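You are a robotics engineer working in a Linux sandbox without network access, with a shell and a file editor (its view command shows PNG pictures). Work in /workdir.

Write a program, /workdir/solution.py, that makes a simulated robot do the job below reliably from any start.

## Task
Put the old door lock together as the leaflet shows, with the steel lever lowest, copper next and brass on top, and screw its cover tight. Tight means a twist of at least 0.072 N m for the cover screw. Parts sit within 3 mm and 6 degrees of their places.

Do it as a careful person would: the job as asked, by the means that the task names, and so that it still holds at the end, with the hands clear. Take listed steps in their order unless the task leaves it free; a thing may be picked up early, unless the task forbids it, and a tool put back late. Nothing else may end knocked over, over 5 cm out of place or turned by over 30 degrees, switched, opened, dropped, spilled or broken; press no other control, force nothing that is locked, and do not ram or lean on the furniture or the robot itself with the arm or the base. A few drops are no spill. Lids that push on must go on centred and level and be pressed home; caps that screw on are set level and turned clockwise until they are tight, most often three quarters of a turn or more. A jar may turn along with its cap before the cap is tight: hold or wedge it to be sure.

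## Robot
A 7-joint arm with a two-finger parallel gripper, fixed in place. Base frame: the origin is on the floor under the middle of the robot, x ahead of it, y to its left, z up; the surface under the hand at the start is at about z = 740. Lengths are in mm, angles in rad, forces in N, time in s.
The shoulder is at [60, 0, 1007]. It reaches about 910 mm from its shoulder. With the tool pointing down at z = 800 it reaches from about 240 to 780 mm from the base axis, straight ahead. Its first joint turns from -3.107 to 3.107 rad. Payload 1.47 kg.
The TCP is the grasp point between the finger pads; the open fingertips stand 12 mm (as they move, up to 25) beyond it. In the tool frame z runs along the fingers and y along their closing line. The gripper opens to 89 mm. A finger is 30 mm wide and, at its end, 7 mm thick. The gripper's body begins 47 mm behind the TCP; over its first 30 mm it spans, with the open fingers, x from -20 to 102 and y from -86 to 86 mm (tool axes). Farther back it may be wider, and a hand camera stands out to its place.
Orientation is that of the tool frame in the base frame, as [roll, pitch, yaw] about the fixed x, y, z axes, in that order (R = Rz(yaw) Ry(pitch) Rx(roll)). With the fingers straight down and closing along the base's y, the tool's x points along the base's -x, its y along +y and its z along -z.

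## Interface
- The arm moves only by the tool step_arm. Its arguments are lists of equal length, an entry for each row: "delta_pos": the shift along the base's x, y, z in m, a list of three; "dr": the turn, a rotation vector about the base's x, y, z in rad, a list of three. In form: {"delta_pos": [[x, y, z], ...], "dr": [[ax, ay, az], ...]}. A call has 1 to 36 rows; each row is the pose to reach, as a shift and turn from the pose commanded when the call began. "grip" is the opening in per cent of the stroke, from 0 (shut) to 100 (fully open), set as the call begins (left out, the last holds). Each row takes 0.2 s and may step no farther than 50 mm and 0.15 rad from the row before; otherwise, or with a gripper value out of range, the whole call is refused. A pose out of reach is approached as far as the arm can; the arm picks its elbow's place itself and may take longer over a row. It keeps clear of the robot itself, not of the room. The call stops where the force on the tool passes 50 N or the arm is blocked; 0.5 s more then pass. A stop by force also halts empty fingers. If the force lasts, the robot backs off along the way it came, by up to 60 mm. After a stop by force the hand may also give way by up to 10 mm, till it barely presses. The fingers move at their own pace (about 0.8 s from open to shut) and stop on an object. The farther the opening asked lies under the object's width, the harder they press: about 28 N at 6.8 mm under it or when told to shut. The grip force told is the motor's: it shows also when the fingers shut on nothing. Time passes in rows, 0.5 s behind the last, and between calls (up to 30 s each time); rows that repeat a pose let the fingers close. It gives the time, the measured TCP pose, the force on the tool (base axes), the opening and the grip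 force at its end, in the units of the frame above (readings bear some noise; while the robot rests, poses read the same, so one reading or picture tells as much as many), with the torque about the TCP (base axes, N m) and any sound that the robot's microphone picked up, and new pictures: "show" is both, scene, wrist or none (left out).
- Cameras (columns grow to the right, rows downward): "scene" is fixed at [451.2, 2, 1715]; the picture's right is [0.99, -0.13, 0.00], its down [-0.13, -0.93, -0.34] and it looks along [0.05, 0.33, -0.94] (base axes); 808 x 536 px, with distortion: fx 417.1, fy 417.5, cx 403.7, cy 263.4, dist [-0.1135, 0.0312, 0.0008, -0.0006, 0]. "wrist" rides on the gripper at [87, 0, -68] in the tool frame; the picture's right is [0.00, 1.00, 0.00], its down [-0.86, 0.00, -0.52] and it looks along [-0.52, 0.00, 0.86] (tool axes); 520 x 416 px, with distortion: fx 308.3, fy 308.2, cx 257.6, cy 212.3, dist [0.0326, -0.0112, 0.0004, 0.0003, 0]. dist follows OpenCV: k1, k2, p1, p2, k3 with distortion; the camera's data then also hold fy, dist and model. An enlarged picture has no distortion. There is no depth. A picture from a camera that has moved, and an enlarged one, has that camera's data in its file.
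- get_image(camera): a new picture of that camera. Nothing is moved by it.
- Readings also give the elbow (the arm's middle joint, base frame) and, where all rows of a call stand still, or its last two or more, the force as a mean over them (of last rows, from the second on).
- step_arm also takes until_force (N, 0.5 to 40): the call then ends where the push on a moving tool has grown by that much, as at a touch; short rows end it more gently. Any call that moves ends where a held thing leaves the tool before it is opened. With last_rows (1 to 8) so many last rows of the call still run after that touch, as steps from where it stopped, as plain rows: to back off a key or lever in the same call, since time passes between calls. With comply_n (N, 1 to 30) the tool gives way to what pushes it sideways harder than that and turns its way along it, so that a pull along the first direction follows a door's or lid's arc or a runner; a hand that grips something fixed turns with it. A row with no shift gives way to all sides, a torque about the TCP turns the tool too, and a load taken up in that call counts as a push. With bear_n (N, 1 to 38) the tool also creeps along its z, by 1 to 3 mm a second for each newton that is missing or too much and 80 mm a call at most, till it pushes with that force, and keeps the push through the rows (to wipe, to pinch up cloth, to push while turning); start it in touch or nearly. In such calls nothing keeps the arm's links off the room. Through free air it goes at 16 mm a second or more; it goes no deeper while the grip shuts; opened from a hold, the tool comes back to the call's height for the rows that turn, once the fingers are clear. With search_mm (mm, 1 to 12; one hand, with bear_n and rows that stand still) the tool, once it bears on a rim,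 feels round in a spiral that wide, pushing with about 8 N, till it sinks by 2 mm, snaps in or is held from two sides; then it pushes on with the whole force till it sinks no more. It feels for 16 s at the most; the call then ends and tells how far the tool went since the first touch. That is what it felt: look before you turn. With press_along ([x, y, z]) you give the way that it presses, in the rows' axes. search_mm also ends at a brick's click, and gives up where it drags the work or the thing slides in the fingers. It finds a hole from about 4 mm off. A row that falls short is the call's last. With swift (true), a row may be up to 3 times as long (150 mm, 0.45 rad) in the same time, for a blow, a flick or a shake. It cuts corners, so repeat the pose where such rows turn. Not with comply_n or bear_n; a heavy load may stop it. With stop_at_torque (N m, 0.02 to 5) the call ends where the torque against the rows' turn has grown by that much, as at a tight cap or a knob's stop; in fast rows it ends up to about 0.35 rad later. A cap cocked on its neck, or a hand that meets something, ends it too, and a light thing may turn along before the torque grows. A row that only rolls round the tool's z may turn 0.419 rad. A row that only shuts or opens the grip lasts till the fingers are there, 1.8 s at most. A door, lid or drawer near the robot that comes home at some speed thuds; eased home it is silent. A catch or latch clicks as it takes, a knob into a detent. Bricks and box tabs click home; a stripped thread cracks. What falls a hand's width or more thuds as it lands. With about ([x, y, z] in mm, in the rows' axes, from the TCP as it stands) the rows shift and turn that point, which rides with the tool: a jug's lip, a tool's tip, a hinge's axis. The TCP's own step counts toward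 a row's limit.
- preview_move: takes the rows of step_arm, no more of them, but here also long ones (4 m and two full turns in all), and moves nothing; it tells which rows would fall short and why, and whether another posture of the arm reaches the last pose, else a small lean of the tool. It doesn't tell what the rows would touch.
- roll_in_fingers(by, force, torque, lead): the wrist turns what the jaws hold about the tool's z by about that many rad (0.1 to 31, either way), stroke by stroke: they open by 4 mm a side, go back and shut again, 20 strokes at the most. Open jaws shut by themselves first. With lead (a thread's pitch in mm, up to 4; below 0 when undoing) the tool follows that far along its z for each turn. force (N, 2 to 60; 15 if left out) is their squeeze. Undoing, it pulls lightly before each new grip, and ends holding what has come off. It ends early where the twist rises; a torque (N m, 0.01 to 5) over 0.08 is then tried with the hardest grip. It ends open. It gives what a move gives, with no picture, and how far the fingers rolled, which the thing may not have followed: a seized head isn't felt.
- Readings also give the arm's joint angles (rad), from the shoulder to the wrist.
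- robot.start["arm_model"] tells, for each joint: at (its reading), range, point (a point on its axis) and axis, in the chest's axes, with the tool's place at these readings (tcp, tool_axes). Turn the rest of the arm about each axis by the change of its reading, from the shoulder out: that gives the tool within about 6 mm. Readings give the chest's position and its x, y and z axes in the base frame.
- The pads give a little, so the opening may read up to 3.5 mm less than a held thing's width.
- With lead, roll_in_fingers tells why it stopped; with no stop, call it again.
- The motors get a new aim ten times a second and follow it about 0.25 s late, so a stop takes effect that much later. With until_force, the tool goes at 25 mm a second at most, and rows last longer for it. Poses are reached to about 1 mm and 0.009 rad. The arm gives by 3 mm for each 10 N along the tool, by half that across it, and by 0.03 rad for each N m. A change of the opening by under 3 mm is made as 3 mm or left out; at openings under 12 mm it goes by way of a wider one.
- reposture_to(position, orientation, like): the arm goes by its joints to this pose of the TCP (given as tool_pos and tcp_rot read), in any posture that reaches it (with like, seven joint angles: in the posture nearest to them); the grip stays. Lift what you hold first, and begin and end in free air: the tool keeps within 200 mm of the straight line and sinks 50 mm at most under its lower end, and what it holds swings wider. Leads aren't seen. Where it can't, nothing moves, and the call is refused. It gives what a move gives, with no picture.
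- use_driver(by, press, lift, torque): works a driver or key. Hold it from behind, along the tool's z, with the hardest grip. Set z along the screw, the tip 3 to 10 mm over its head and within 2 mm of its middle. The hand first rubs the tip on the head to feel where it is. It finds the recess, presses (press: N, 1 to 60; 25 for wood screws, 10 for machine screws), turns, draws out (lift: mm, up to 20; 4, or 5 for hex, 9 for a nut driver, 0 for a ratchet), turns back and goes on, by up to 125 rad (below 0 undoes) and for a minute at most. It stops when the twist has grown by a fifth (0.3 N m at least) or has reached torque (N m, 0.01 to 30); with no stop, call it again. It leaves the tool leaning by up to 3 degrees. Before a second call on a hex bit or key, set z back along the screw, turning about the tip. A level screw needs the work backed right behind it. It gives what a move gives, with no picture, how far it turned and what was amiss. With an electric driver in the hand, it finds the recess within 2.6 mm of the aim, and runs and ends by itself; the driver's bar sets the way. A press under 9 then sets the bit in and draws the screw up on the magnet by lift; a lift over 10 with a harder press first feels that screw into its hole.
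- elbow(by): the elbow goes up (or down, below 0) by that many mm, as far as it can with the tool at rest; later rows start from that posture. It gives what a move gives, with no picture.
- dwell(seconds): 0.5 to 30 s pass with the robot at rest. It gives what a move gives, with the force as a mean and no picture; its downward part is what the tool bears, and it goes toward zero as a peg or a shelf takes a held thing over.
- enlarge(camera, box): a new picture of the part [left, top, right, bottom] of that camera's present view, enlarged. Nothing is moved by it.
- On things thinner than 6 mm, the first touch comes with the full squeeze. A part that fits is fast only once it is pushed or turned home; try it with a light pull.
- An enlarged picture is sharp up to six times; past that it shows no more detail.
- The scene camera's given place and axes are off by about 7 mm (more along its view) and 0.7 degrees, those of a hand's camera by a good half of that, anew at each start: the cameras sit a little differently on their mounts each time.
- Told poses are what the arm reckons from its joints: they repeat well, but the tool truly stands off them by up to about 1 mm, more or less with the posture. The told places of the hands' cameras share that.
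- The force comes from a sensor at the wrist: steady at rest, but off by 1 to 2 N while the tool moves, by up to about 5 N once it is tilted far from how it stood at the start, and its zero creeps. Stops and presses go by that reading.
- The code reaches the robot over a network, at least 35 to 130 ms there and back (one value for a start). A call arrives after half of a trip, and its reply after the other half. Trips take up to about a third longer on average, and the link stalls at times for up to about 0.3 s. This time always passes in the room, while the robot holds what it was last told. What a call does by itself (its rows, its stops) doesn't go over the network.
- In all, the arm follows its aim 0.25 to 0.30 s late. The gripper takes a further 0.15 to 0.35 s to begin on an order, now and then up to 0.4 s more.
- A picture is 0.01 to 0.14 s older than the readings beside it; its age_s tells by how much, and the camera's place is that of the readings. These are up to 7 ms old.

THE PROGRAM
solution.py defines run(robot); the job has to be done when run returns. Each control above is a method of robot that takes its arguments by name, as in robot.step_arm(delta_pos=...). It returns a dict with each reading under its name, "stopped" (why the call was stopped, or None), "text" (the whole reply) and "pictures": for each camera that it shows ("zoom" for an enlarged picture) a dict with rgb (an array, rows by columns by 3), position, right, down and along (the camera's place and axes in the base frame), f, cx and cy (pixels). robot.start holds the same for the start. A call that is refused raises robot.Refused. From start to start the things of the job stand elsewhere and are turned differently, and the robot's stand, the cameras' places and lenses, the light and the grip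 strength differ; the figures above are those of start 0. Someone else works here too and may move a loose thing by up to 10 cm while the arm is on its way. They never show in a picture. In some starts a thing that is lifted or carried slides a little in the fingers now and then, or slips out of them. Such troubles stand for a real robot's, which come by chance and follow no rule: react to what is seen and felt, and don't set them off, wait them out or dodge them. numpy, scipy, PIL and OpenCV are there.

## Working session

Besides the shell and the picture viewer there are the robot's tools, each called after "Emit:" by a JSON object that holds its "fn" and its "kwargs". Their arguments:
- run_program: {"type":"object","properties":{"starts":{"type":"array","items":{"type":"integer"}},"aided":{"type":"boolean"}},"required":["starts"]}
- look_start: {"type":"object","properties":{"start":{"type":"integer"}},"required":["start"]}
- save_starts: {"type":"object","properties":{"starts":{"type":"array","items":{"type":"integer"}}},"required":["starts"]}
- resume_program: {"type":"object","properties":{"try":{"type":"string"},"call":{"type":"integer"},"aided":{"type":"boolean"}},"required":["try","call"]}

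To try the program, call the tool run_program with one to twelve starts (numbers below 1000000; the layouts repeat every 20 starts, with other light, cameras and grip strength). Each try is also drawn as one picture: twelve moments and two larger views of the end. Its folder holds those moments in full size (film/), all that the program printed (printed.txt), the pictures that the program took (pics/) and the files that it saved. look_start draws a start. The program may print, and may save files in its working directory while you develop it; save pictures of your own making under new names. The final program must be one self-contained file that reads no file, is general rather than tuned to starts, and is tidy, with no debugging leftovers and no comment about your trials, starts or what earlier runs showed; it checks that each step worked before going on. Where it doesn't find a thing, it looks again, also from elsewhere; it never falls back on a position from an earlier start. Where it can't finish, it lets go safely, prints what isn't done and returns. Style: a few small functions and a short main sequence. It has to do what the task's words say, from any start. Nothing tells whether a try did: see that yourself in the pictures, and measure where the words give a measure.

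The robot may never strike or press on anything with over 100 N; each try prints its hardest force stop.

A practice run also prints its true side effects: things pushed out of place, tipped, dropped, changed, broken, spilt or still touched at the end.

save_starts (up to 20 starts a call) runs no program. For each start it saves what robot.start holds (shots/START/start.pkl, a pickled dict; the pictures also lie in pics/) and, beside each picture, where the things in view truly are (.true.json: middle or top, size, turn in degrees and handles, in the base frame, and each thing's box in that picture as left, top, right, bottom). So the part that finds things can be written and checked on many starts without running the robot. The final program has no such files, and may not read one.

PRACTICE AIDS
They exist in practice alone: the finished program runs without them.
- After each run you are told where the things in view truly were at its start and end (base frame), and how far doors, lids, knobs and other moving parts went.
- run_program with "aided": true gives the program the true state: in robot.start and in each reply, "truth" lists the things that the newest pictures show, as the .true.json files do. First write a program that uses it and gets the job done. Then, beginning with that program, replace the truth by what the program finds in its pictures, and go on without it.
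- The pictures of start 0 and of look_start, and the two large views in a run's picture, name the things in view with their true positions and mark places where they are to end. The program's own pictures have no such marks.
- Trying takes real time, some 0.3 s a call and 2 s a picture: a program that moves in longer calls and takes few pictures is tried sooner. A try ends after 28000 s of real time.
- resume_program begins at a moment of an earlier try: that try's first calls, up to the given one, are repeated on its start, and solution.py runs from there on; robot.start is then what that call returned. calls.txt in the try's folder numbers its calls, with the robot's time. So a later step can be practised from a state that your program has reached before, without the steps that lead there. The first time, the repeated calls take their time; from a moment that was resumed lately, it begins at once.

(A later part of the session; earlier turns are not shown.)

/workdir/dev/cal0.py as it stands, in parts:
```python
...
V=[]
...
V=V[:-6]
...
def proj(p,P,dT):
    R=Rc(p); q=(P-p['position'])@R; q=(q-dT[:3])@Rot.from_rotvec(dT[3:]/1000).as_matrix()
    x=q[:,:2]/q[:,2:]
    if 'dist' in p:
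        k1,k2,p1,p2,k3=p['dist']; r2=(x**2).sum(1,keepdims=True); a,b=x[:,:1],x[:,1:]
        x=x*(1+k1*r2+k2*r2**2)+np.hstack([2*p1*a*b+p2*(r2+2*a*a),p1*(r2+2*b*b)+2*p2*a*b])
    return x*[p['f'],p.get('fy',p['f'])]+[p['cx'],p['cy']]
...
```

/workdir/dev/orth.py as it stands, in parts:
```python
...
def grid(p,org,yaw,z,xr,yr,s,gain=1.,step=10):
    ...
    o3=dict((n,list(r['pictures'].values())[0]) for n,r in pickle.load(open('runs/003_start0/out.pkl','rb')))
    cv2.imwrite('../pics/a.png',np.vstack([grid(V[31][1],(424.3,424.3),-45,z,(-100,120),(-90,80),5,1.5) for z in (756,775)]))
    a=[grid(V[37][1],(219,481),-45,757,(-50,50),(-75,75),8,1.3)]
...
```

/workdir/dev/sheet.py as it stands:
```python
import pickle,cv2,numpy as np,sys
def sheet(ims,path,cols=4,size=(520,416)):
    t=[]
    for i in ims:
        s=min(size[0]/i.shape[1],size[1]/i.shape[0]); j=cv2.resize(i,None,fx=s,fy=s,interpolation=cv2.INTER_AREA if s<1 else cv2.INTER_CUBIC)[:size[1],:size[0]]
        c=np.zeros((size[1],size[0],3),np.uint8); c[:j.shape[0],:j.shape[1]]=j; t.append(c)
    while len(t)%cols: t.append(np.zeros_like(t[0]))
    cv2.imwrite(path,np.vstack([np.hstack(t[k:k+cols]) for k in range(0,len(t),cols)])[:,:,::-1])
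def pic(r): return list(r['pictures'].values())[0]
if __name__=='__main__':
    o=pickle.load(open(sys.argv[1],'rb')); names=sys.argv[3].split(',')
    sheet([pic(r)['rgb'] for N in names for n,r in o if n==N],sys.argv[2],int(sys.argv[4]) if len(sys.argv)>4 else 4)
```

View /workdir/pics/a.png

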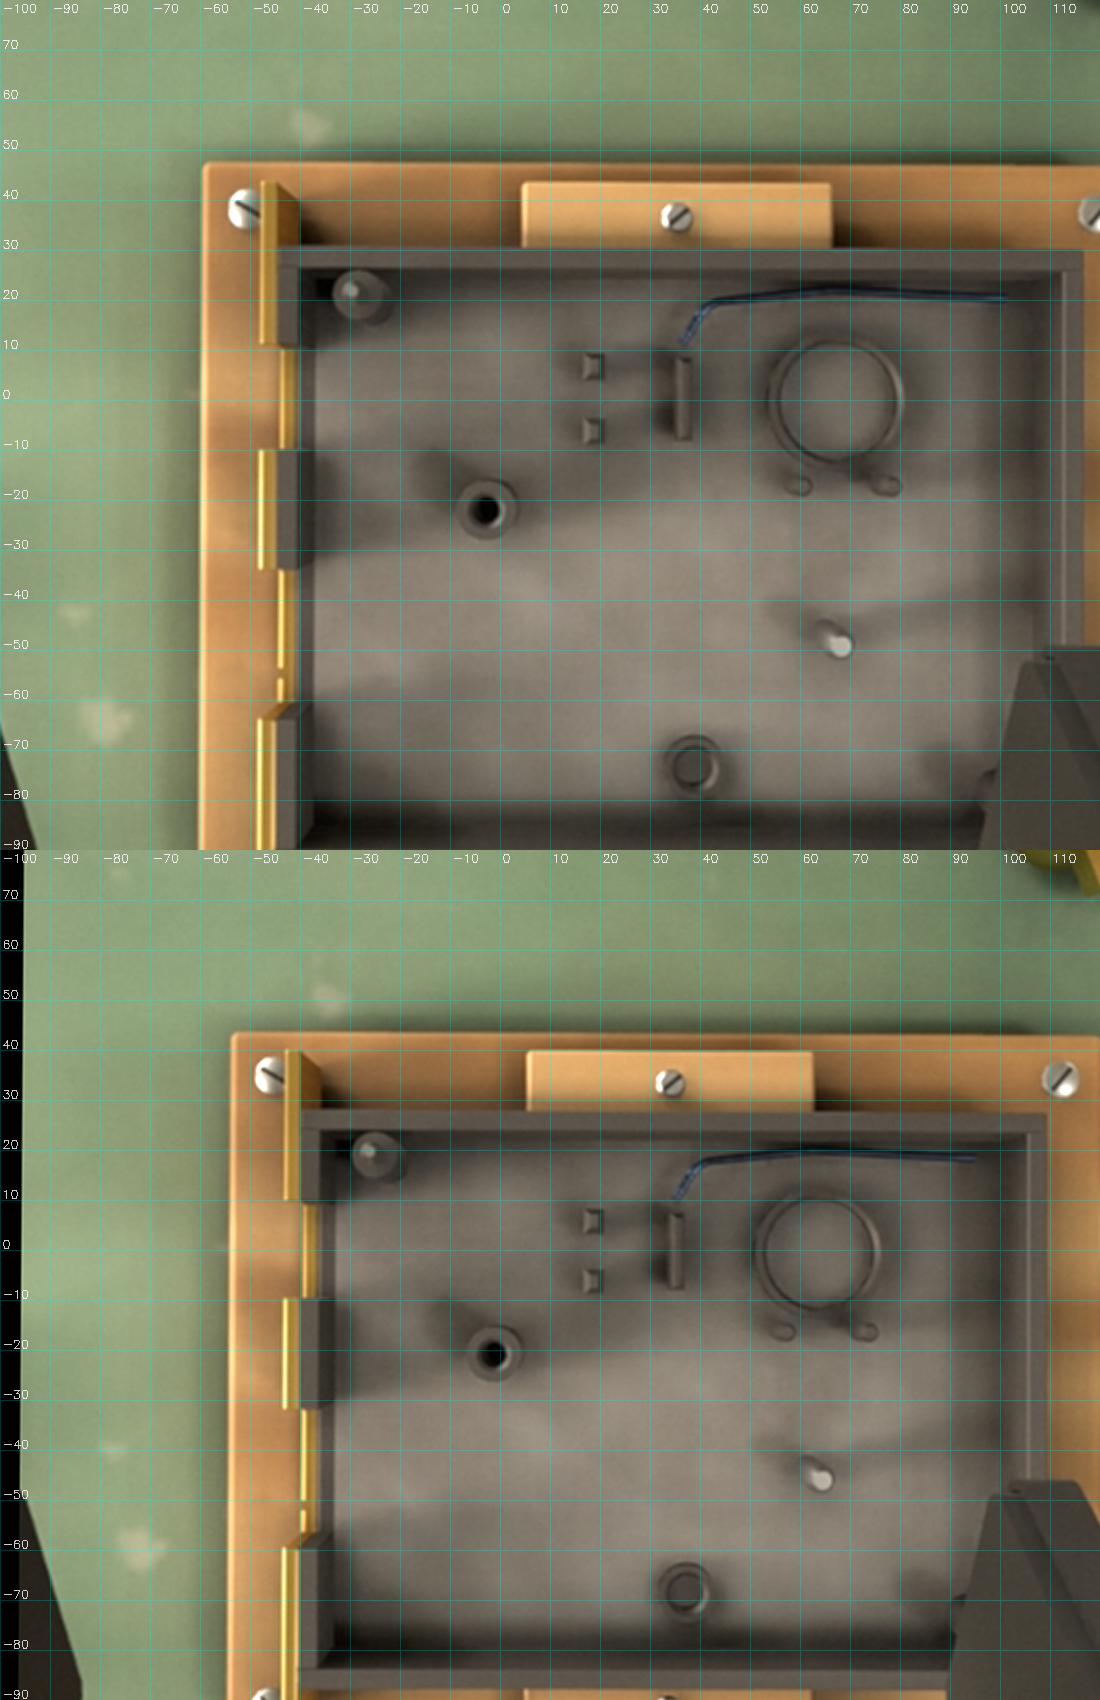

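View /workdir/pics/b.png

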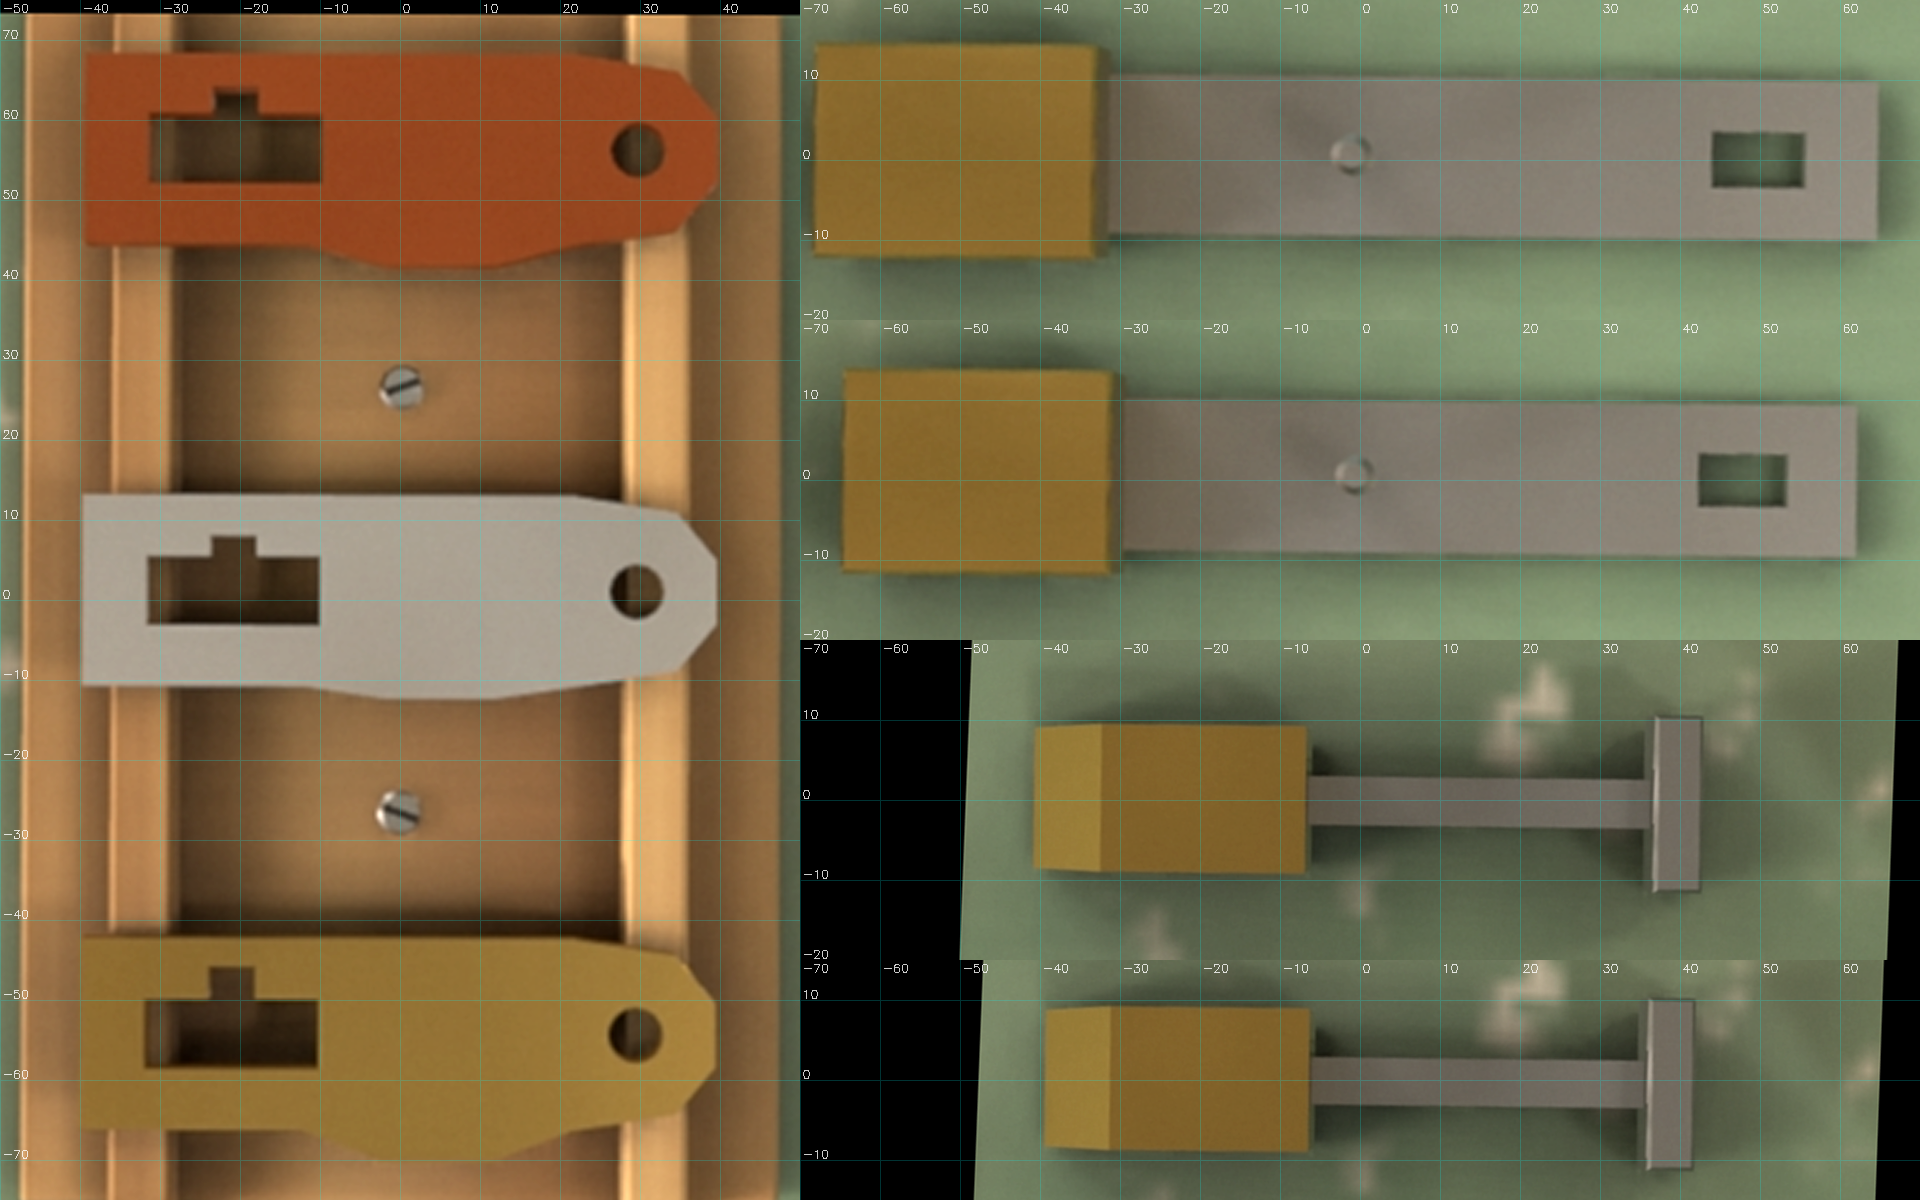

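```bash
cd /workdir/dev && cat > o2.py <<'EOF'
from orth import *
a=grid(V[29][1],(526,131),-48,743,(-85,85),(-65,65),7,1.8)
b=np.hstack([grid(V[27][1],(585,406),-23,755,(-25,25),(-25,25),10,1.5,5),grid(V[25][1],(656,323),-17,746,(-25,25),(-25,25),10,1.2,5)])
b=np.pad(b,((0,0),(0,a.shape[1]-b.shape[1]),(0,0)))
c=np.vstack([grid(V[i][1],(612,251),-45,764,(-100,120),(-35,35),3.5,1.3) for i in (22,18)])
# side-on rectification of key, knob, screw in the plane through their axis
def side(p,org,yaw,xr,zr,s,gain=1.3,step=5):
    xs=np.arange(xr[0],xr[1],1/s); zs=np.arange(zr[1],zr[0],-1/s); X,Z=np.meshgrid(xs,zs)
    c,sn=np.cos(np.radians(yaw)),np.sin(np.radians(yaw))
    P=np.stack([org[0]+c*X,org[1]+sn*X,Z],-1)
    uv=proj(p,P.reshape(-1,3),dT).reshape(*X.shape,2).astype(np.float32)
    im=np.clip(cv2.remap(p['rgb'],uv[...,0],uv[...,1],cv2.INTER_CUBIC)*gain,0,255).astype(np.uint8)[:,:,::-1].copy(); ov=im.copy()
    for x in range(xr[0],xr[1],step):
        u=int(round((x-xr[0])*s)); cv2.line(ov,(u,0),(u,im.shape[0]),(255,255,0),1); cv2.putText(im,str(x),(u+2,12),0,.4,(255,255,255))
    for y in range(zr[0],zr[1],step):
        v=int(round((zr[1]-y)*s)); cv2.line(ov,(0,v),(im.shape[1],v),(255,255,0),1); cv2.putText(im,str(y),(2,v-2),0,.4,(255,255,255))
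    return cv2.addWeighted(im,.8,ov,.2,0)
d=np.hstack([side(V[63][1],(612,251),-45,(-20,20),(755,825),8),side(V[65][1],(566,297),-45,(-10,10),(755,825),8),side(V[69][1],(585,406),-45,(-18,18),(720,790),8)])
e=np.vstack([c,np.pad(d,((0,0),(0,c.shape[1]-d.shape[1]),(0,0)))]); L=np.vstack([a,b])
cv2.imwrite('../pics/a.png',np.hstack([L,np.pad(e,((0,L.shape[0]-e.shape[0]),(0,0),(0,0)))]))
EOF
python3 o2.py
```

```text
(no output)
```

View /workdir/pics/a.png

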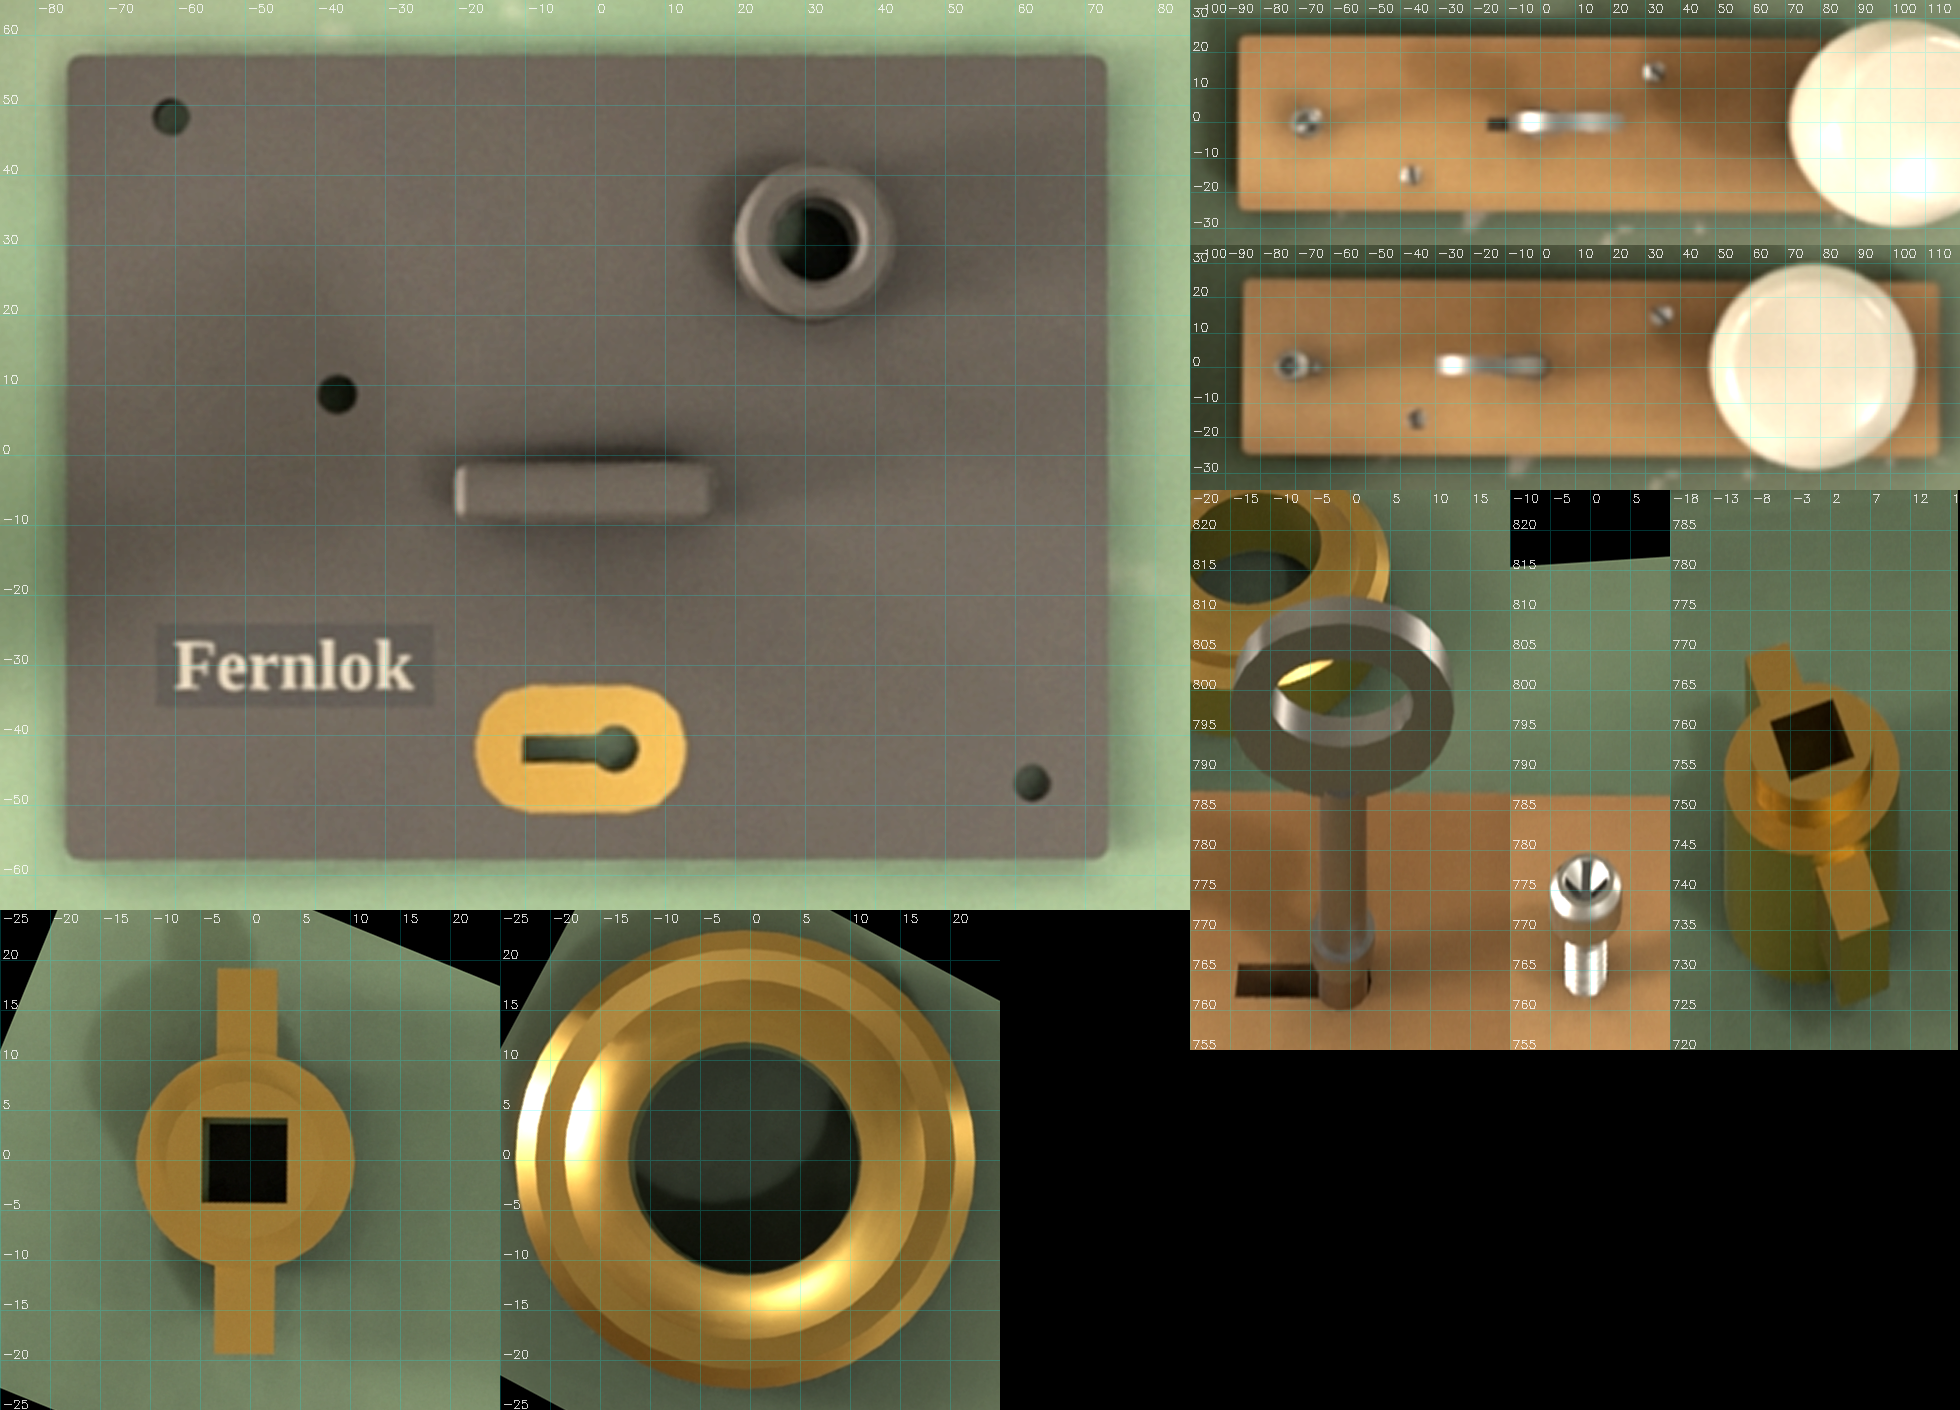

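```bash
cd /workdir/dev && cat > geo.py <<'EOF'
import cv2
import numpy as np
from scipy.spatial.transform import Rotation

def pose(xyz=(0, 0, 0), turn=(0, 0, 0)):
    T = np.eye(4)
    T[:3, :3], T[:3, 3] = Rotation.from_rotvec(turn, degrees=True).as_matrix(), xyz
    return T

inv = np.linalg.inv
def apply(T, P): return np.asarray(P, float) @ T[:3, :3].T + T[:3, 3]
def unit(v): return v / np.maximum(np.linalg.norm(v, axis=-1, keepdims=True), 1e-9)

def rect(x0, x1, y0, y1): return np.array([(x0, y0), (x1, y0), (x1, y1), (x0, y1)], float)
def oval(x, y, dx, dy=None, n=32):
    a = np.arange(n) * 2 * np.pi / n
    return np.c_[x + np.cos(a) * dx / 2, y + np.sin(a) * (dy or dx) / 2]
def loft(*levels): return np.array([np.c_[o, np.full(len(o), z)] for o, z in levels], float)
def prism(outline, z0, z1): return loft((outline, z0), (outline, z1))
def lathe(x, y, *profile): return loft(*[(oval(x, y, d), z) for d, z in profile])
def upright(l): return l[..., [0, 2, 1]] * [1, -1, 1]

def edges(body, sign):
    nxt = np.roll(body, -1, 1)
    side = sign * unit(np.cross(nxt[:-1] - body[1:], nxt[1:] - body[:-1]))
    cap = np.broadcast_to(unit(np.cross(body[0], nxt[0]).sum(0)), body[:1].shape)
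    faces = np.concatenate([-cap, side, cap])
    ring = np.stack([body, nxt, faces[:-1], faces[1:]], 2)
    rib = np.stack([body[:-1], body[1:], np.roll(side, 1, 1), side], 2)
    return np.concatenate([ring.reshape(-1, 4, 3), rib.reshape(-1, 4, 3)])

class Shape:
    CELL = 0.5
    def __init__(s, solids, holes=(), spacing=1.5, like=None):
        bodies = [(b, 1) for b in solids] + [(b, -1) for b in holes]
        E = np.concatenate([edges(*b) for b in bodies])
        length = np.linalg.norm(E[:, 1] - E[:, 0], axis=1)
        count = np.ceil(length / spacing + 1e-6).astype(int) if like is None else like.count
        s.count = count
        along = np.concatenate([(np.arange(n) + .5) / n for n in count])[:, None]
        E = np.repeat(E, count, 0)
        s.points, s.steps = E[:, 0] + along * (E[:, 1] - E[:, 0]), (E[:, 1] - E[:, 0]) / np.repeat(count, count)[:, None]
        s.normals = E[:, 2:]
        if like is not None: return
        s.low, s.high = s.points.min(0) - 1, s.points.max(0) + 1
        s.cells = np.zeros(np.ceil((s.high - s.low) / s.CELL).astype(int) + 1, np.uint8)
        for body, sign in bodies: s.fill((body - s.low) / s.CELL, int(sign > 0))
    def fill(s, body, value):
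        axis = np.ptp(body[0], axis=0).argmin()
        body = body[np.argsort(body[:, 0, axis], kind='stable')]
        levels, layers = body[:, 0, axis], np.moveaxis(s.cells, axis, 0)
        for k in range(max(0, int(np.ceil(levels[0] - .01))), min(len(layers), int(levels[-1] + 1.01))):
            t = np.interp(k, levels, np.arange(len(levels)))
            i = min(int(t), len(levels) - 2)
            outline = np.delete(body[i] + (t - i) * (body[i + 1] - body[i]), axis, 1)
            layers[k] = cv2.fillPoly(layers[k].copy(), [np.rint(outline[:, ::-1] * 16).astype(np.int32)], value, shift=4)
    def holds(s, P):
        i = np.clip(np.rint((P - s.low) / s.CELL).astype(int), 0, np.array(s.cells.shape) - 1)
        return s.cells[i[..., 0], i[..., 1], i[..., 2]] > 0
    def hides(s, P, eye):
        ray = eye - P + 1e-6
        a, b = (s.low - P) / ray, (s.high - P) / ray
        t0 = np.maximum(np.minimum(a, b).max(1), 1.0 / np.linalg.norm(ray, axis=1))
        t1 = np.minimum(np.maximum(a, b).min(1), 1)
        out = t1 > t0
        t = np.linspace(t0[out], t1[out], 40)[..., None]
        out[out] = s.holds(P[out] + t * ray[out]).any(0)
        return out
    def outline(s, eye, others=()):
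        front = np.einsum('nkc,nc->nk', s.normals, eye - s.points) > 0
        sharp = (s.normals[:, 0] * s.normals[:, 1]).sum(1) < 0.8
        i = np.flatnonzero((front[:, 0] != front[:, 1]) | (sharp & front[:, 0]))
        P = s.points[i] + 0.7 * unit((s.normals[i] * front[i, :, None]).sum(1))
        hidden = s.hides(P, eye)
        for shape, T in others: hidden |= shape.hides(apply(inv(T), P), apply(inv(T), eye))
        return i[~hidden]

class Picture:
    def __init__(s, d):
        s.rgb, s.f, s.c = d['rgb'], d['f'], np.array([d['cx'], d['cy']])
        s.told = pose(d['position'])
        s.told[:3, :3] = Rotation.from_matrix(np.array([d['right'], d['down'], d['along']]).T).as_matrix()
        if 'dist' in d:
            s.rgb = cv2.undistort(s.rgb, np.array([[s.f, 0, s.c[0]], [0, d['fy'], s.c[1]], [0, 0, 1]]), np.array(d['dist']))
        soft = cv2.GaussianBlur(s.rgb.astype(np.float32), (0, 0), 1.0)
        s.grad = [cv2.Sobel(soft, -1, 1, 0) / 8, cv2.Sobel(soft, -1, 0, 1) / 8]
        s.grain = 4 * np.median(np.linalg.norm(s.grad[0], axis=2)) + 0.3
    def project(s, Q): return Q[..., :2] / np.maximum(Q[..., 2:], 1) * s.f + s.c
    def inside(s, uv, margin=3): return ((uv > margin) & (uv < np.array(s.rgb.shape[1::-1]) - 1 - margin)).all(-1)

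def sample(image, uv):
    return cv2.remap(image, uv.astype(np.float32), None, cv2.INTER_LINEAR)

def match(pic, shape, i, T, reach):
    """for edge points i of shape at T (in the camera): the image edge nearest to each"""
    Q = apply(T, shape.points[i]); uv = pic.project(Q)
    step = pic.project(apply(T, shape.points[i] + shape.steps[i])) - uv
    scale = pic.f / Q[:, 2]
    t = unit(step); n = t[:, ::-1] * [1, -1]
    sigma = np.maximum(reach * scale, 1.0)
    half = int(2.5 * np.median(sigma)) + 2
    s = np.arange(-half, half + 1)
    line = uv[:, None] + s[:, None] * n[:, None]
    gx, gy = (sample(g, line) for g in pic.grad)
    across, along = (np.linalg.norm(gx * d[:, None, :1] + gy * d[:, None, 1:], axis=2) for d in (n, t))
    a, b, c = across[:, :-2], across[:, 1:-1], across[:, 2:]
    offset = s[1:-1] + np.clip((c - a) / np.maximum(2 * (2 * b - a - c), 1e-6), -.5, .5)
    clear = np.maximum(b - 1.5 * along[:, 1:-1], 0) ** 2
    score = (b >= a) * (b > c) * clear / (clear + pic.grain ** 2) * np.exp(-.5 * (offset / sigma[:, None]) ** 2)
    best = np.arange(len(i)), score.argmax(1)
    return uv + offset[best][:, None] * n, n / scale[:, None], score[best], np.linalg.norm(step, axis=1) / scale
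EOF
cat > models0.py <<'EOF'
from geo import *
class P(dict):
    """parameters with defaults declared where they are used"""
    def __call__(s, k, v): return s.setdefault(k, float(v))
def case(p):
    zj, zf, zw = p('zj', 12), p('zf', 15), p('zw', 36)
    X, Y, xi, yi = p('X', 75), p('Y', 58), p('xi', 71), p('yi', 54)
    l0, l1, d0, d1 = p('l0', 20.2), p('l1', 39.8), p('d0', -29.5), p('d1', -2)
    fx, fy, zb = p('fx', -78), p('fy', 69), p('zb', 39)
    wall = np.array([(-X, -Y), (X, -Y), (X, Y), (-X, Y), (-X, l1), (-xi, l1), (-xi, yi), (xi, yi), (xi, -yi), (-xi, -yi), (-xi, d0), (-X, d0)])
    S = [prism(rect(p('jx0', -95), p('jx1', 95), -p('jy', 78), p('jy', 78)), 0, zj), prism(rect(-X, X, -Y, Y), zj, zf), prism(wall, zf, zw), prism(rect(-X, -xi, d1, l0), zf, zw)]
    S += [prism(rect(fx, -X, a, b), zf, zb) for a, b in ((-fy, d0), (d1, l0), (l1, fy))]
    S += [prism(rect(-p('cx', 30), p('cx', 30), a, b), zj, p('zc', 22)) for a, b in ((Y, p('cy', 72)), (-p('cy', 72), -Y))]
    S += [lathe(p('sx', -36), p('sy', 9), (p('sd', 11), zf), (p('sd', 11), p('sz', 36)))]
    for k, (x, y) in enumerate([(-60, 48.5), (61, -47)]):
        x, y = p(f'px{k}', x), p(f'py{k}', y)
        S += [lathe(x, y, (p('pd', 9), zf), (p('pd', 9), zw)), lathe(x, y, (p('pd1', 4.6), zw), (p('pd1', 4.6), p('pz1', 39)), (p('pd2', 2.5), p('pz2', 41.5)))]
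    S += [lathe(p('lx', 29), p('ly', -15.5), (p('ld', 6), zf), (p('ld', 6), p('lz1', 32)), (p('ld2', 4), p('lz2', 35)))]
    hx, hy = p('hx', 29), p('hy', 30)
    S += [lathe(hx, hy, (p('hD', 27.4), zf), (p('hD', 27.4), p('hz', 19)))]
    S += [lathe(hx + s * p('stx', 8.5), p('sty', 13), (p('std', 4), zf), (p('std', 4), p('stz', 26))) for s in (-1, 1)]
    S += [prism(rect(p('gx0', -18), p('gx1', -14), hy + a, hy + b), zf, p('gz', 23)) for a, b in ((p('gy0', 4), p('gy1', 9)), (-p('gy1', 9), -p('gy0', 4)))]
    S += [prism(rect(p('tx0', 0), p('tx1', 3), hy - p('ty', 8), hy + p('ty', 8)), zf, p('tz', 23))]
    S += [lathe(p('kx', 4), p('ky', -42), (p('kD', 12), zf), (p('kD', 12), p('kz', 18)))]
    H = [lathe(p('sx', -36), p('sy', 9), (p('sh', 5), 20), (p('sh', 5), p('sz1', 35)), (p('sh1', 7), p('sz', 36))), lathe(hx, hy, (p('hd', 23), zf), (p('hd', 23), p('hz', 19))), lathe(p('kx', 4), p('ky', -42), (p('kd', 7), zf), (p('kd', 7), p('kz', 18)))]
    return S, H
def cover(p):
    t = p('t', 3)
    esc = np.array([(10, -47.5), (13.2, -42), (10, -34.5), (6, -33), (-10, -33), (-14, -34.5), (-17, -42), (-14, -47.5), (-10, -51), (6, -51)])
    S = [prism(rect(p('x0', -75), p('x1', 75), -p('Y', 58), p('Y', 58)), 0, t), prism(rect(p('rx0', -18), p('rx1', 16), p('ry0', -8.5), p('ry1', -.5)), t, p('rz', 16)),
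         lathe(p('hx', 29.5), p('hy', 30), (p('hD', 22), t), (p('hD', 22), p('hz1', 11)), (p('hD2', 20), p('hz', 12)))]
    H = [lathe(p('hx', 29.5), p('hy', 30), (p('hd', 12), 0), (p('hd', 12), p('hz2', 11)), (p('hd2', 14), p('hz', 12))), prism(oval(p('sx', -36), p('sy', 9), p('sd', 5.6)), 0, t)]
    H += [prism(oval(p(f'px{k}', x), p(f'py{k}', y), p('pd', 5.4)), 0, t) for k, (x, y) in enumerate([(-60, 48.5), (62, -47)])]
    a = np.linspace(-2.5, 2.5, 15); kx, ky, r, w = p('kx', 3.5), p('ky', -42), p('kd', 6.6) / 2, p('kw', 4) / 2
    H += [prism(np.r_[np.c_[kx + r * np.cos(a), ky + r * np.sin(a)], [(p('kx0', -9.5), ky + w), (p('kx0', -9.5), ky - w)]], 0, p('kt', 3.5))]
    return S, H
def lever(p):
    b, g, W, t = p('belly', 14), p('gate', 7), p('W', 12), p('t', 3)
    x0, x1 = p('x0', -69), p('x1', 10)
    out = np.array([(x0, -W), (p('b0', -41.5), -W), (p('b1', -31.5), -b), (p('b2', -17.5), -b), (p('b3', -8), -W), (p('c0', 5), -p('c1', 10)), (x1, -p('c2', 4)), (x1, p('c2', 4)), (p('c0', 5), p('c1', 10)), (p('b3', -8), W), (x0, W)])
    w0, w1, wy, g0, g1 = p('w0', -61), p('w1', -39.5), p('wy', 4.25), p('g0', -53), p('g1', -47.5)
    win = np.array([(w0, -wy), (w1, -wy), (w1, wy), (g1, wy), (g1, g), (g0, g), (g0, wy), (w0, wy)])
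    return [prism(out, 0, t)], [prism(win, 0, t), prism(oval(0, 0, p('d', 6.8)), 0, t)]
def dead(p):
    t, W, hw = p('t', 3), p('W', 10), p('hw', 13)
    return [prism(rect(p('x0', -65.5), p('x1', -31.5), -hw, hw), 0, p('hz', 15)), prism(rect(p('x1', -31.5), -p('x0', -65.5), -W, W), 0, t),
            lathe(p('sx', -1), 0, (p('sd', 5), t), (p('sd', 5), p('sz1', 14)), (p('sd2', 3.5), p('sz', 15)))], [prism(rect(p('w0', 44.5), p('w1', 56), -p('wy', 3.4), p('wy', 3.4)), 0, t)]
def latch(p):
    hw, x0, x1, sw = p('hw', 9), p('x0', -42), p('x1', -7.5), p('sw', 3)
    return [loft((rect(x0, x1, -hw, hw), 0), (rect(x0, x1, -hw, hw), p('z1', 2)), (rect(p('x2', -32), x1, -hw, hw), p('hz', 14))), prism(rect(x1, p('tx', 36), -sw, sw), p('sz0', 0), p('sz', 7)),
            prism(rect(p('tx', 36), -x0, -p('tw', 11), p('tw', 11)), 0, p('tz', 14))], []
def hub(p):
    return [lathe(0, 0, (p('D', 22), 0), (p('D', 22), p('z1', 14))), lathe(0, 0, (p('d', 15.5), p('z1', 14)), (p('d', 15.5), p('z2', 19))), prism(rect(-p('aw', 3), p('aw', 3), -p('al', 19.5), p('al', 19.5)), p('a0', 5), p('a1', 13))], [prism(rect(-p('q', 4.3), p('q', 4.3), -p('q', 4.3), p('q', 4.3)), 0, p('z2', 19))]
def rose(p):
    return [lathe(0, 0, (p('D', 46), 0), (p('D', 46), p('z1', 5)), (p('D2', 42), p('z2', 7)), (p('D3', 36), p('z3', 7.5)), (p('D4', 30), p('z4', 9)))], [prism(oval(0, 0, p('d', 23)), 0, p('z5', 9))]
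def rack(p):
    return [prism(rect(p('x0', -100), -p('x0', -100), -p('Y', 25), p('Y', 25)), 0, p('z', 24))], []
def screw(p):
    return [lathe(0, 0, (p('d', 5), 0), (p('d', 5), p('z1', 15))), lathe(0, 0, (p('D', 9), p('z1', 15)), (p('D', 9), p('z2', 19)), (p('D2', 7), p('z3', 20)))], []
def key(p):
    t = p('t', 2)
    return [lathe(0, 0, (p('d', 5.6), 0), (p('d', 5.6), p('z1', 43))), lathe(0, 0, (p('cd', 8), p('c0', 22)), (p('cd', 8), p('c1', 25))), upright(prism(oval(0, p('bz', 54.5), p('bw', 28), p('bh', 25)), -t, t))], [upright(prism(oval(0, p('bz', 54.5), p('iw', 18), p('ih', 15)), -t, t))]
def knob(p):
    return [prism(rect(-4, 4, -4, 4), 0, p('z0', 25)), lathe(0, 0, (p('nd', 17), p('z0', 25)), (p('nd', 17), 44)), lathe(0, 0, *[(p(f'd{k}', d), z) for k, (d, z) in enumerate([(24, 44), (37, 48), (46, 53), (49.6, 58), (49.6, 62), (46, 67), (37, 71.5), (20, 74)])])], []
EOF
cat > fitshape.py <<'EOF'
import pickle,sys
from models0 import *
from sheet import sheet
np.set_printoptions(precision=2,suppress=True,linewidth=200)
def load(run): return [(n,list(r['pictures'].values())[0]) for n,r in pickle.load(open(f'runs/{run}/out.pkl','rb'))]
def draw(pic,shape,i,T,w=None,gain=1.3):
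    im=cv2.resize(np.clip(pic.rgb*gain,0,255).astype(np.uint8),None,fx=2,fy=2,interpolation=cv2.INTER_CUBIC)
    uv=pic.project(apply(T,shape.points[i]))
    for k,u in enumerate(uv):
        c=(255,0,255) if w is None else ((0,255,0) if w[k]>.3 else (255,0,0))
        cv2.circle(im,(int(round((u[0]*2+.5)*4)),int(round((u[1]*2+.5)*4))),4,c,-1,cv2.LINE_AA,2)
    return im
def fitshape(items,pics,mount,free_mount=False,reaches=(2,2,1,1,.6,.6,.4,.3,.3,.25),fixed=(),psig=2.,out=None,vsig=.25):
    """items: list of dict(make,p,T,views,dof,others)"""
    names=[[k for k in it['p'] if k not in fixed] if it['make'](it['p']) else 0 for it in items]
    p0=[dict(it['p']) for it in items]
    nv=len(pics); base=6+6*nv; idx=[]; n=base
    for nm in names: idx.append(n); n+=6+len(nm)
    x=np.zeros(n); sig=np.r_[[3,3,3,.3,.3,.3] if free_mount else [1e-4]*6,np.tile([vsig]*3+[.03]*3,nv)]
    for it,nm in zip(items,names): sig=np.r_[sig,it.get('dof',[3,3,1e-3,1e-3,1e-3,2]),[psig]*len(nm)]
    def Tco(x,k,v): return inv(pics[v].told@mount@pose(x[:3],x[3:6])@pose(x[6+6*v:9+6*v],x[9+6*v:12+6*v]))@items[k]['T']@pose(x[idx[k]:idx[k]+3],x[idx[k]+3:idx[k]+6])
    def shp(x,k,like=None):
        p=P(p0[k]); 
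        for j,nm in enumerate(names[k]): p[nm]+=x[idx[k]+6+j]
        return Shape(*items[k]['make'](p),like=like,spacing=1.),p
    for reach in reaches:
        H=np.diag(1/sig**2); g=-x/sig**2; ims=[]; st=[]
        for k,it in enumerate(items):
            S,p=shp(x,k); dP=[]
            for j in range(len(names[k])):
                y=x.copy(); y[idx[k]+6+j]+=.01; dP.append((shp(y,k,S)[0].points-S.points)/.01)
            for v in it['views']:
                pic=pics[v]; T=Tco(x,k,v); i=S.outline(inv(T)[:3,3],it.get('others',())); i=i[pic.inside(pic.project(apply(T,S.points[i])))]
                if len(i)<3: continue
                tgt,nn,sc,ln=match(pic,S,i,T,reach)
                r=lambda T,Pt:((pic.project(apply(T,Pt))-tgt)*nn).sum(1)
                r0=r(T,S.points[i]); cols=list(range(6))+list(range(6+6*v,12+6*v))+list(range(idx[k],idx[k]+6)); J=[]
                for c in cols:
                    y=x.copy(); y[c]+=.01; J.append((r(Tco(y,k,v),S.points[i])-r0)/.01)
                for j,d in enumerate(dP): J.append((r(T,S.points[i]+d[i]*.01)-r0)/.01); cols.append(idx[k]+6+j)
                J=np.array(J).T; w=sc*ln/max(reach,.3)**2
                H[np.ix_(cols,cols)]+=J.T@(J*w[:,None]); g[cols]-=J.T@(w*r0)
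                st.append((k,v,round((sc*ln).sum()/ln.sum(),2),round(np.sqrt((w*r0**2).sum()/w.sum()),3)))
                if reach==reaches[-1]: ims.append(draw(pic,S,i,T,sc))
        x+=np.linalg.solve(H,g)
    sd=np.sqrt(np.diag(np.linalg.inv(H)))
    print('mount',x[:6]); print([(k,v,float(a),float(b)) for k,v,a,b in st])
    for k,it in enumerate(items):
        p=shp(x,k)[1]; it['p'].update(p); it['T']=it['T']@pose(x[idx[k]:idx[k]+3],x[idx[k]+3:idx[k]+6])
        print(it['make'].__name__,it['T'][:3,3],Rotation.from_matrix(it['T'][:3,:3]).as_euler('xyz',degrees=True))
        print('  ',', '.join(f"{nm}={p[nm]:.2f}"+('?' if sd[idx[k]+6+j]>.3 else '') for j,nm in enumerate(names[k])))
    if out: sheet(ims,out,2,(1040,834))
    return mount@pose(x[:3],x[3:6]),x[6:base].reshape(-1,6),ims
MOUNT0=pose([8.497,2.449,-1.884],np.degrees([-1.61e-3,-.766e-3,3.862e-3]))
def at(x,y,z,yaw): return pose([x,y,z],[0,0,yaw])
if __name__=='__main__':
    D=[(n,d) for n,d in load('004_start0')[:-6] if n!='hand']; D+=[(n,d) for n,d in load('003_start0') if not n.startswith('leaf')]
    D=[(n,d) for n,d in D if not n.endswith('_w')]
    pics=[Picture(d) for n,d in D]; of=lambda *N:[i for i,(n,d) in enumerate(D) if n in N]
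    B=at(0,0,740,-45)
    I=dict(case=dict(make=case,p=P(),T=B@at(34,570,0,0),views=of('case','case_d')),cover=dict(make=cover,p=P(),T=at(525.5,131.5,740,-48),views=of('cover')))
    m,v,ims=fitshape([I['case'],I['cover']],pics,MOUNT0,True)
    print(m[:3,3],v[I['case']['views']])
    sheet([ims[i] for i in (0,5,10,15,20,22)],'../pics/a.png',2,(1040,834))
    pickle.dump((m,I),open('fit1.pkl','wb'))
EOF
time python3 fitshape.py
```

```text
mount [-1.62  1.29 -0.9   0.25  0.33 -0.32]
[(0, 2, 0.54, 0.248), (0, 3, 0.48, 0.162), (0, 4, 0.43, 0.154), (0, 5, 0.49, 0.122), (0, 6, 0.37, 0.159), (0, 17, 0.6, 0.183), (0, 18, 0.75, 0.093), (0, 19, 0.7, 0.107), (0, 20, 0.63, 0.127), (0, 21, 0.42, 0.171), (0, 27, 0.6, 0.231), (0, 28, 0.71, 0.101), (0, 29, 0.58, 0.125), (0, 30, 0.6, 0.141), (0, 31, 0.5, 0.164), (0, 42, 0.56, 0.218), (0, 43, 0.56, 0.15), (0, 44, 0.6, 0.14), (0, 45, 0.47, 0.142), (0, 46, 0.43, 0.143), (0, 47, 0.59, 0.202), (1, 7, 0.78, 0.164), (1, 16, 0.85, 0.149), (1, 32, 0.76, 0.171), (1, 41, 0.8, 0.161), (1, 54, 0.81, 0.169)]
case [427.27 379.01 740.  ] [ -0.    -0.   -44.91]
   zj=15.49, zf=19.09, zw=37.02, X=74.81, Y=57.59, xi=70.50, yi=53.73, l0=19.99, l1=39.55, d0=-29.64, d1=-2.09, fx=-76.81, fy=69.48, zb=39.97, jx0=-94.60, jx1=95.56, jy=77.70, cy=71.47, cx=29.74, zc=27.68, sx=-35.51, sy=8.90, sd=10.94, sz=37.27, px0=-59.34, py0=48.62, pd=8.88, pd1=8.84, pz1=37.61, pd2=2.11, pz2=43.39, px1=63.81, py1=-46.70, lx=29.99, ly=-15.91, ld=6.04, lz1=33.26?, ld2=3.61, lz2=37.31, hx=30.89, hy=29.95, hD=26.45, hz=20.45, stx=8.52, sty=13.39, std=3.92, stz=28.57, gy0=3.61, gy1=8.85, gx0=-17.77, gx1=-13.42, gz=22.88, tx0=0.41, tx1=3.81, ty=8.14, tz=23.10, kx=4.24, ky=-41.66, kD=11.31, kz=20.61, sh=4.84, sz1=35.83?, sh1=5.13, hd=23.37, kd=7.78
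cover [525.46 131.26 740.  ] [ -0.    -0.   -47.67]
   t=3.31, x0=-75.20?, x1=74.12?, Y=57.75, rx0=-18.53?, rx1=16.53?, ry0=-7.90, ry1=-1.15, rz=14.24, hx=30.57?, hy=29.70, hD=20.75, hz1=13.67, hD2=21.07, hz=13.91, hd=12.02, hz2=14.34, hd2=14.00?, sx=-36.39?, sy=8.95, sd=5.57, px0=-60.22?, py0=48.74, pd=5.17, px1=63.17?, py1=-46.85, kx=3.37?, ky=-41.91, kd=6.81, kw=3.91, kx0=-9.85?, kt=3.71
[ 6.87  3.73 -2.78] [[-0.32  0.68  0.93  0.14  0.06  0.03]
 [-0.25  0.21  0.11  0.01 -0.01  0.03]
 [-0.2   0.07  0.15  0.01 -0.01  0.  ]
 [-0.21 -0.2  -0.06  0.01  0.    0.  ]
 [-0.14 -0.09  0.19  0.01 -0.01 -0.  ]
 [-0.02 -0.12 -0.21 -0.01  0.01  0.03]
 [-0.01 -0.03 -0.55  0.02 -0.02  0.  ]
 [ 0.07 -0.26 -0.47  0.02 -0.02  0.  ]
 [-0.02 -0.12 -0.26  0.03 -0.   -0.01]
 [ 0.1  -0.15  0.12  0.01  0.    0.01]
 [ 0.09  0.29  0.55 -0.07 -0.02 -0.09]
 [-0.07 -0.01  0.06  0.01 -0.01 -0.01]
 [-0.11 -0.06 -0.12  0.01 -0.01 -0.02]
 [-0.04  0.18 -0.01 -0.01  0.   -0.  ]
 [-0.15  0.12  0.14 -0.02 -0.   -0.04]
 [ 0.21 -0.1   0.1  -0.04 -0.04  0.02]
 [ 0.15  0.13 -0.15 -0.01  0.   -0.01]
 [ 0.19  0.22 -0.08  0.   -0.01  0.  ]
 [ 0.    0.12 -0.03 -0.01 -0.    0.01]
 [ 0.13 -0.   -0.24 -0.06 -0.01  0.03]
 [ 0.25  0.09 -0.17  0.06  0.01 -0.02]]
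real	0m50.312s
user	1m2.706s
sys	0m1.401s
```

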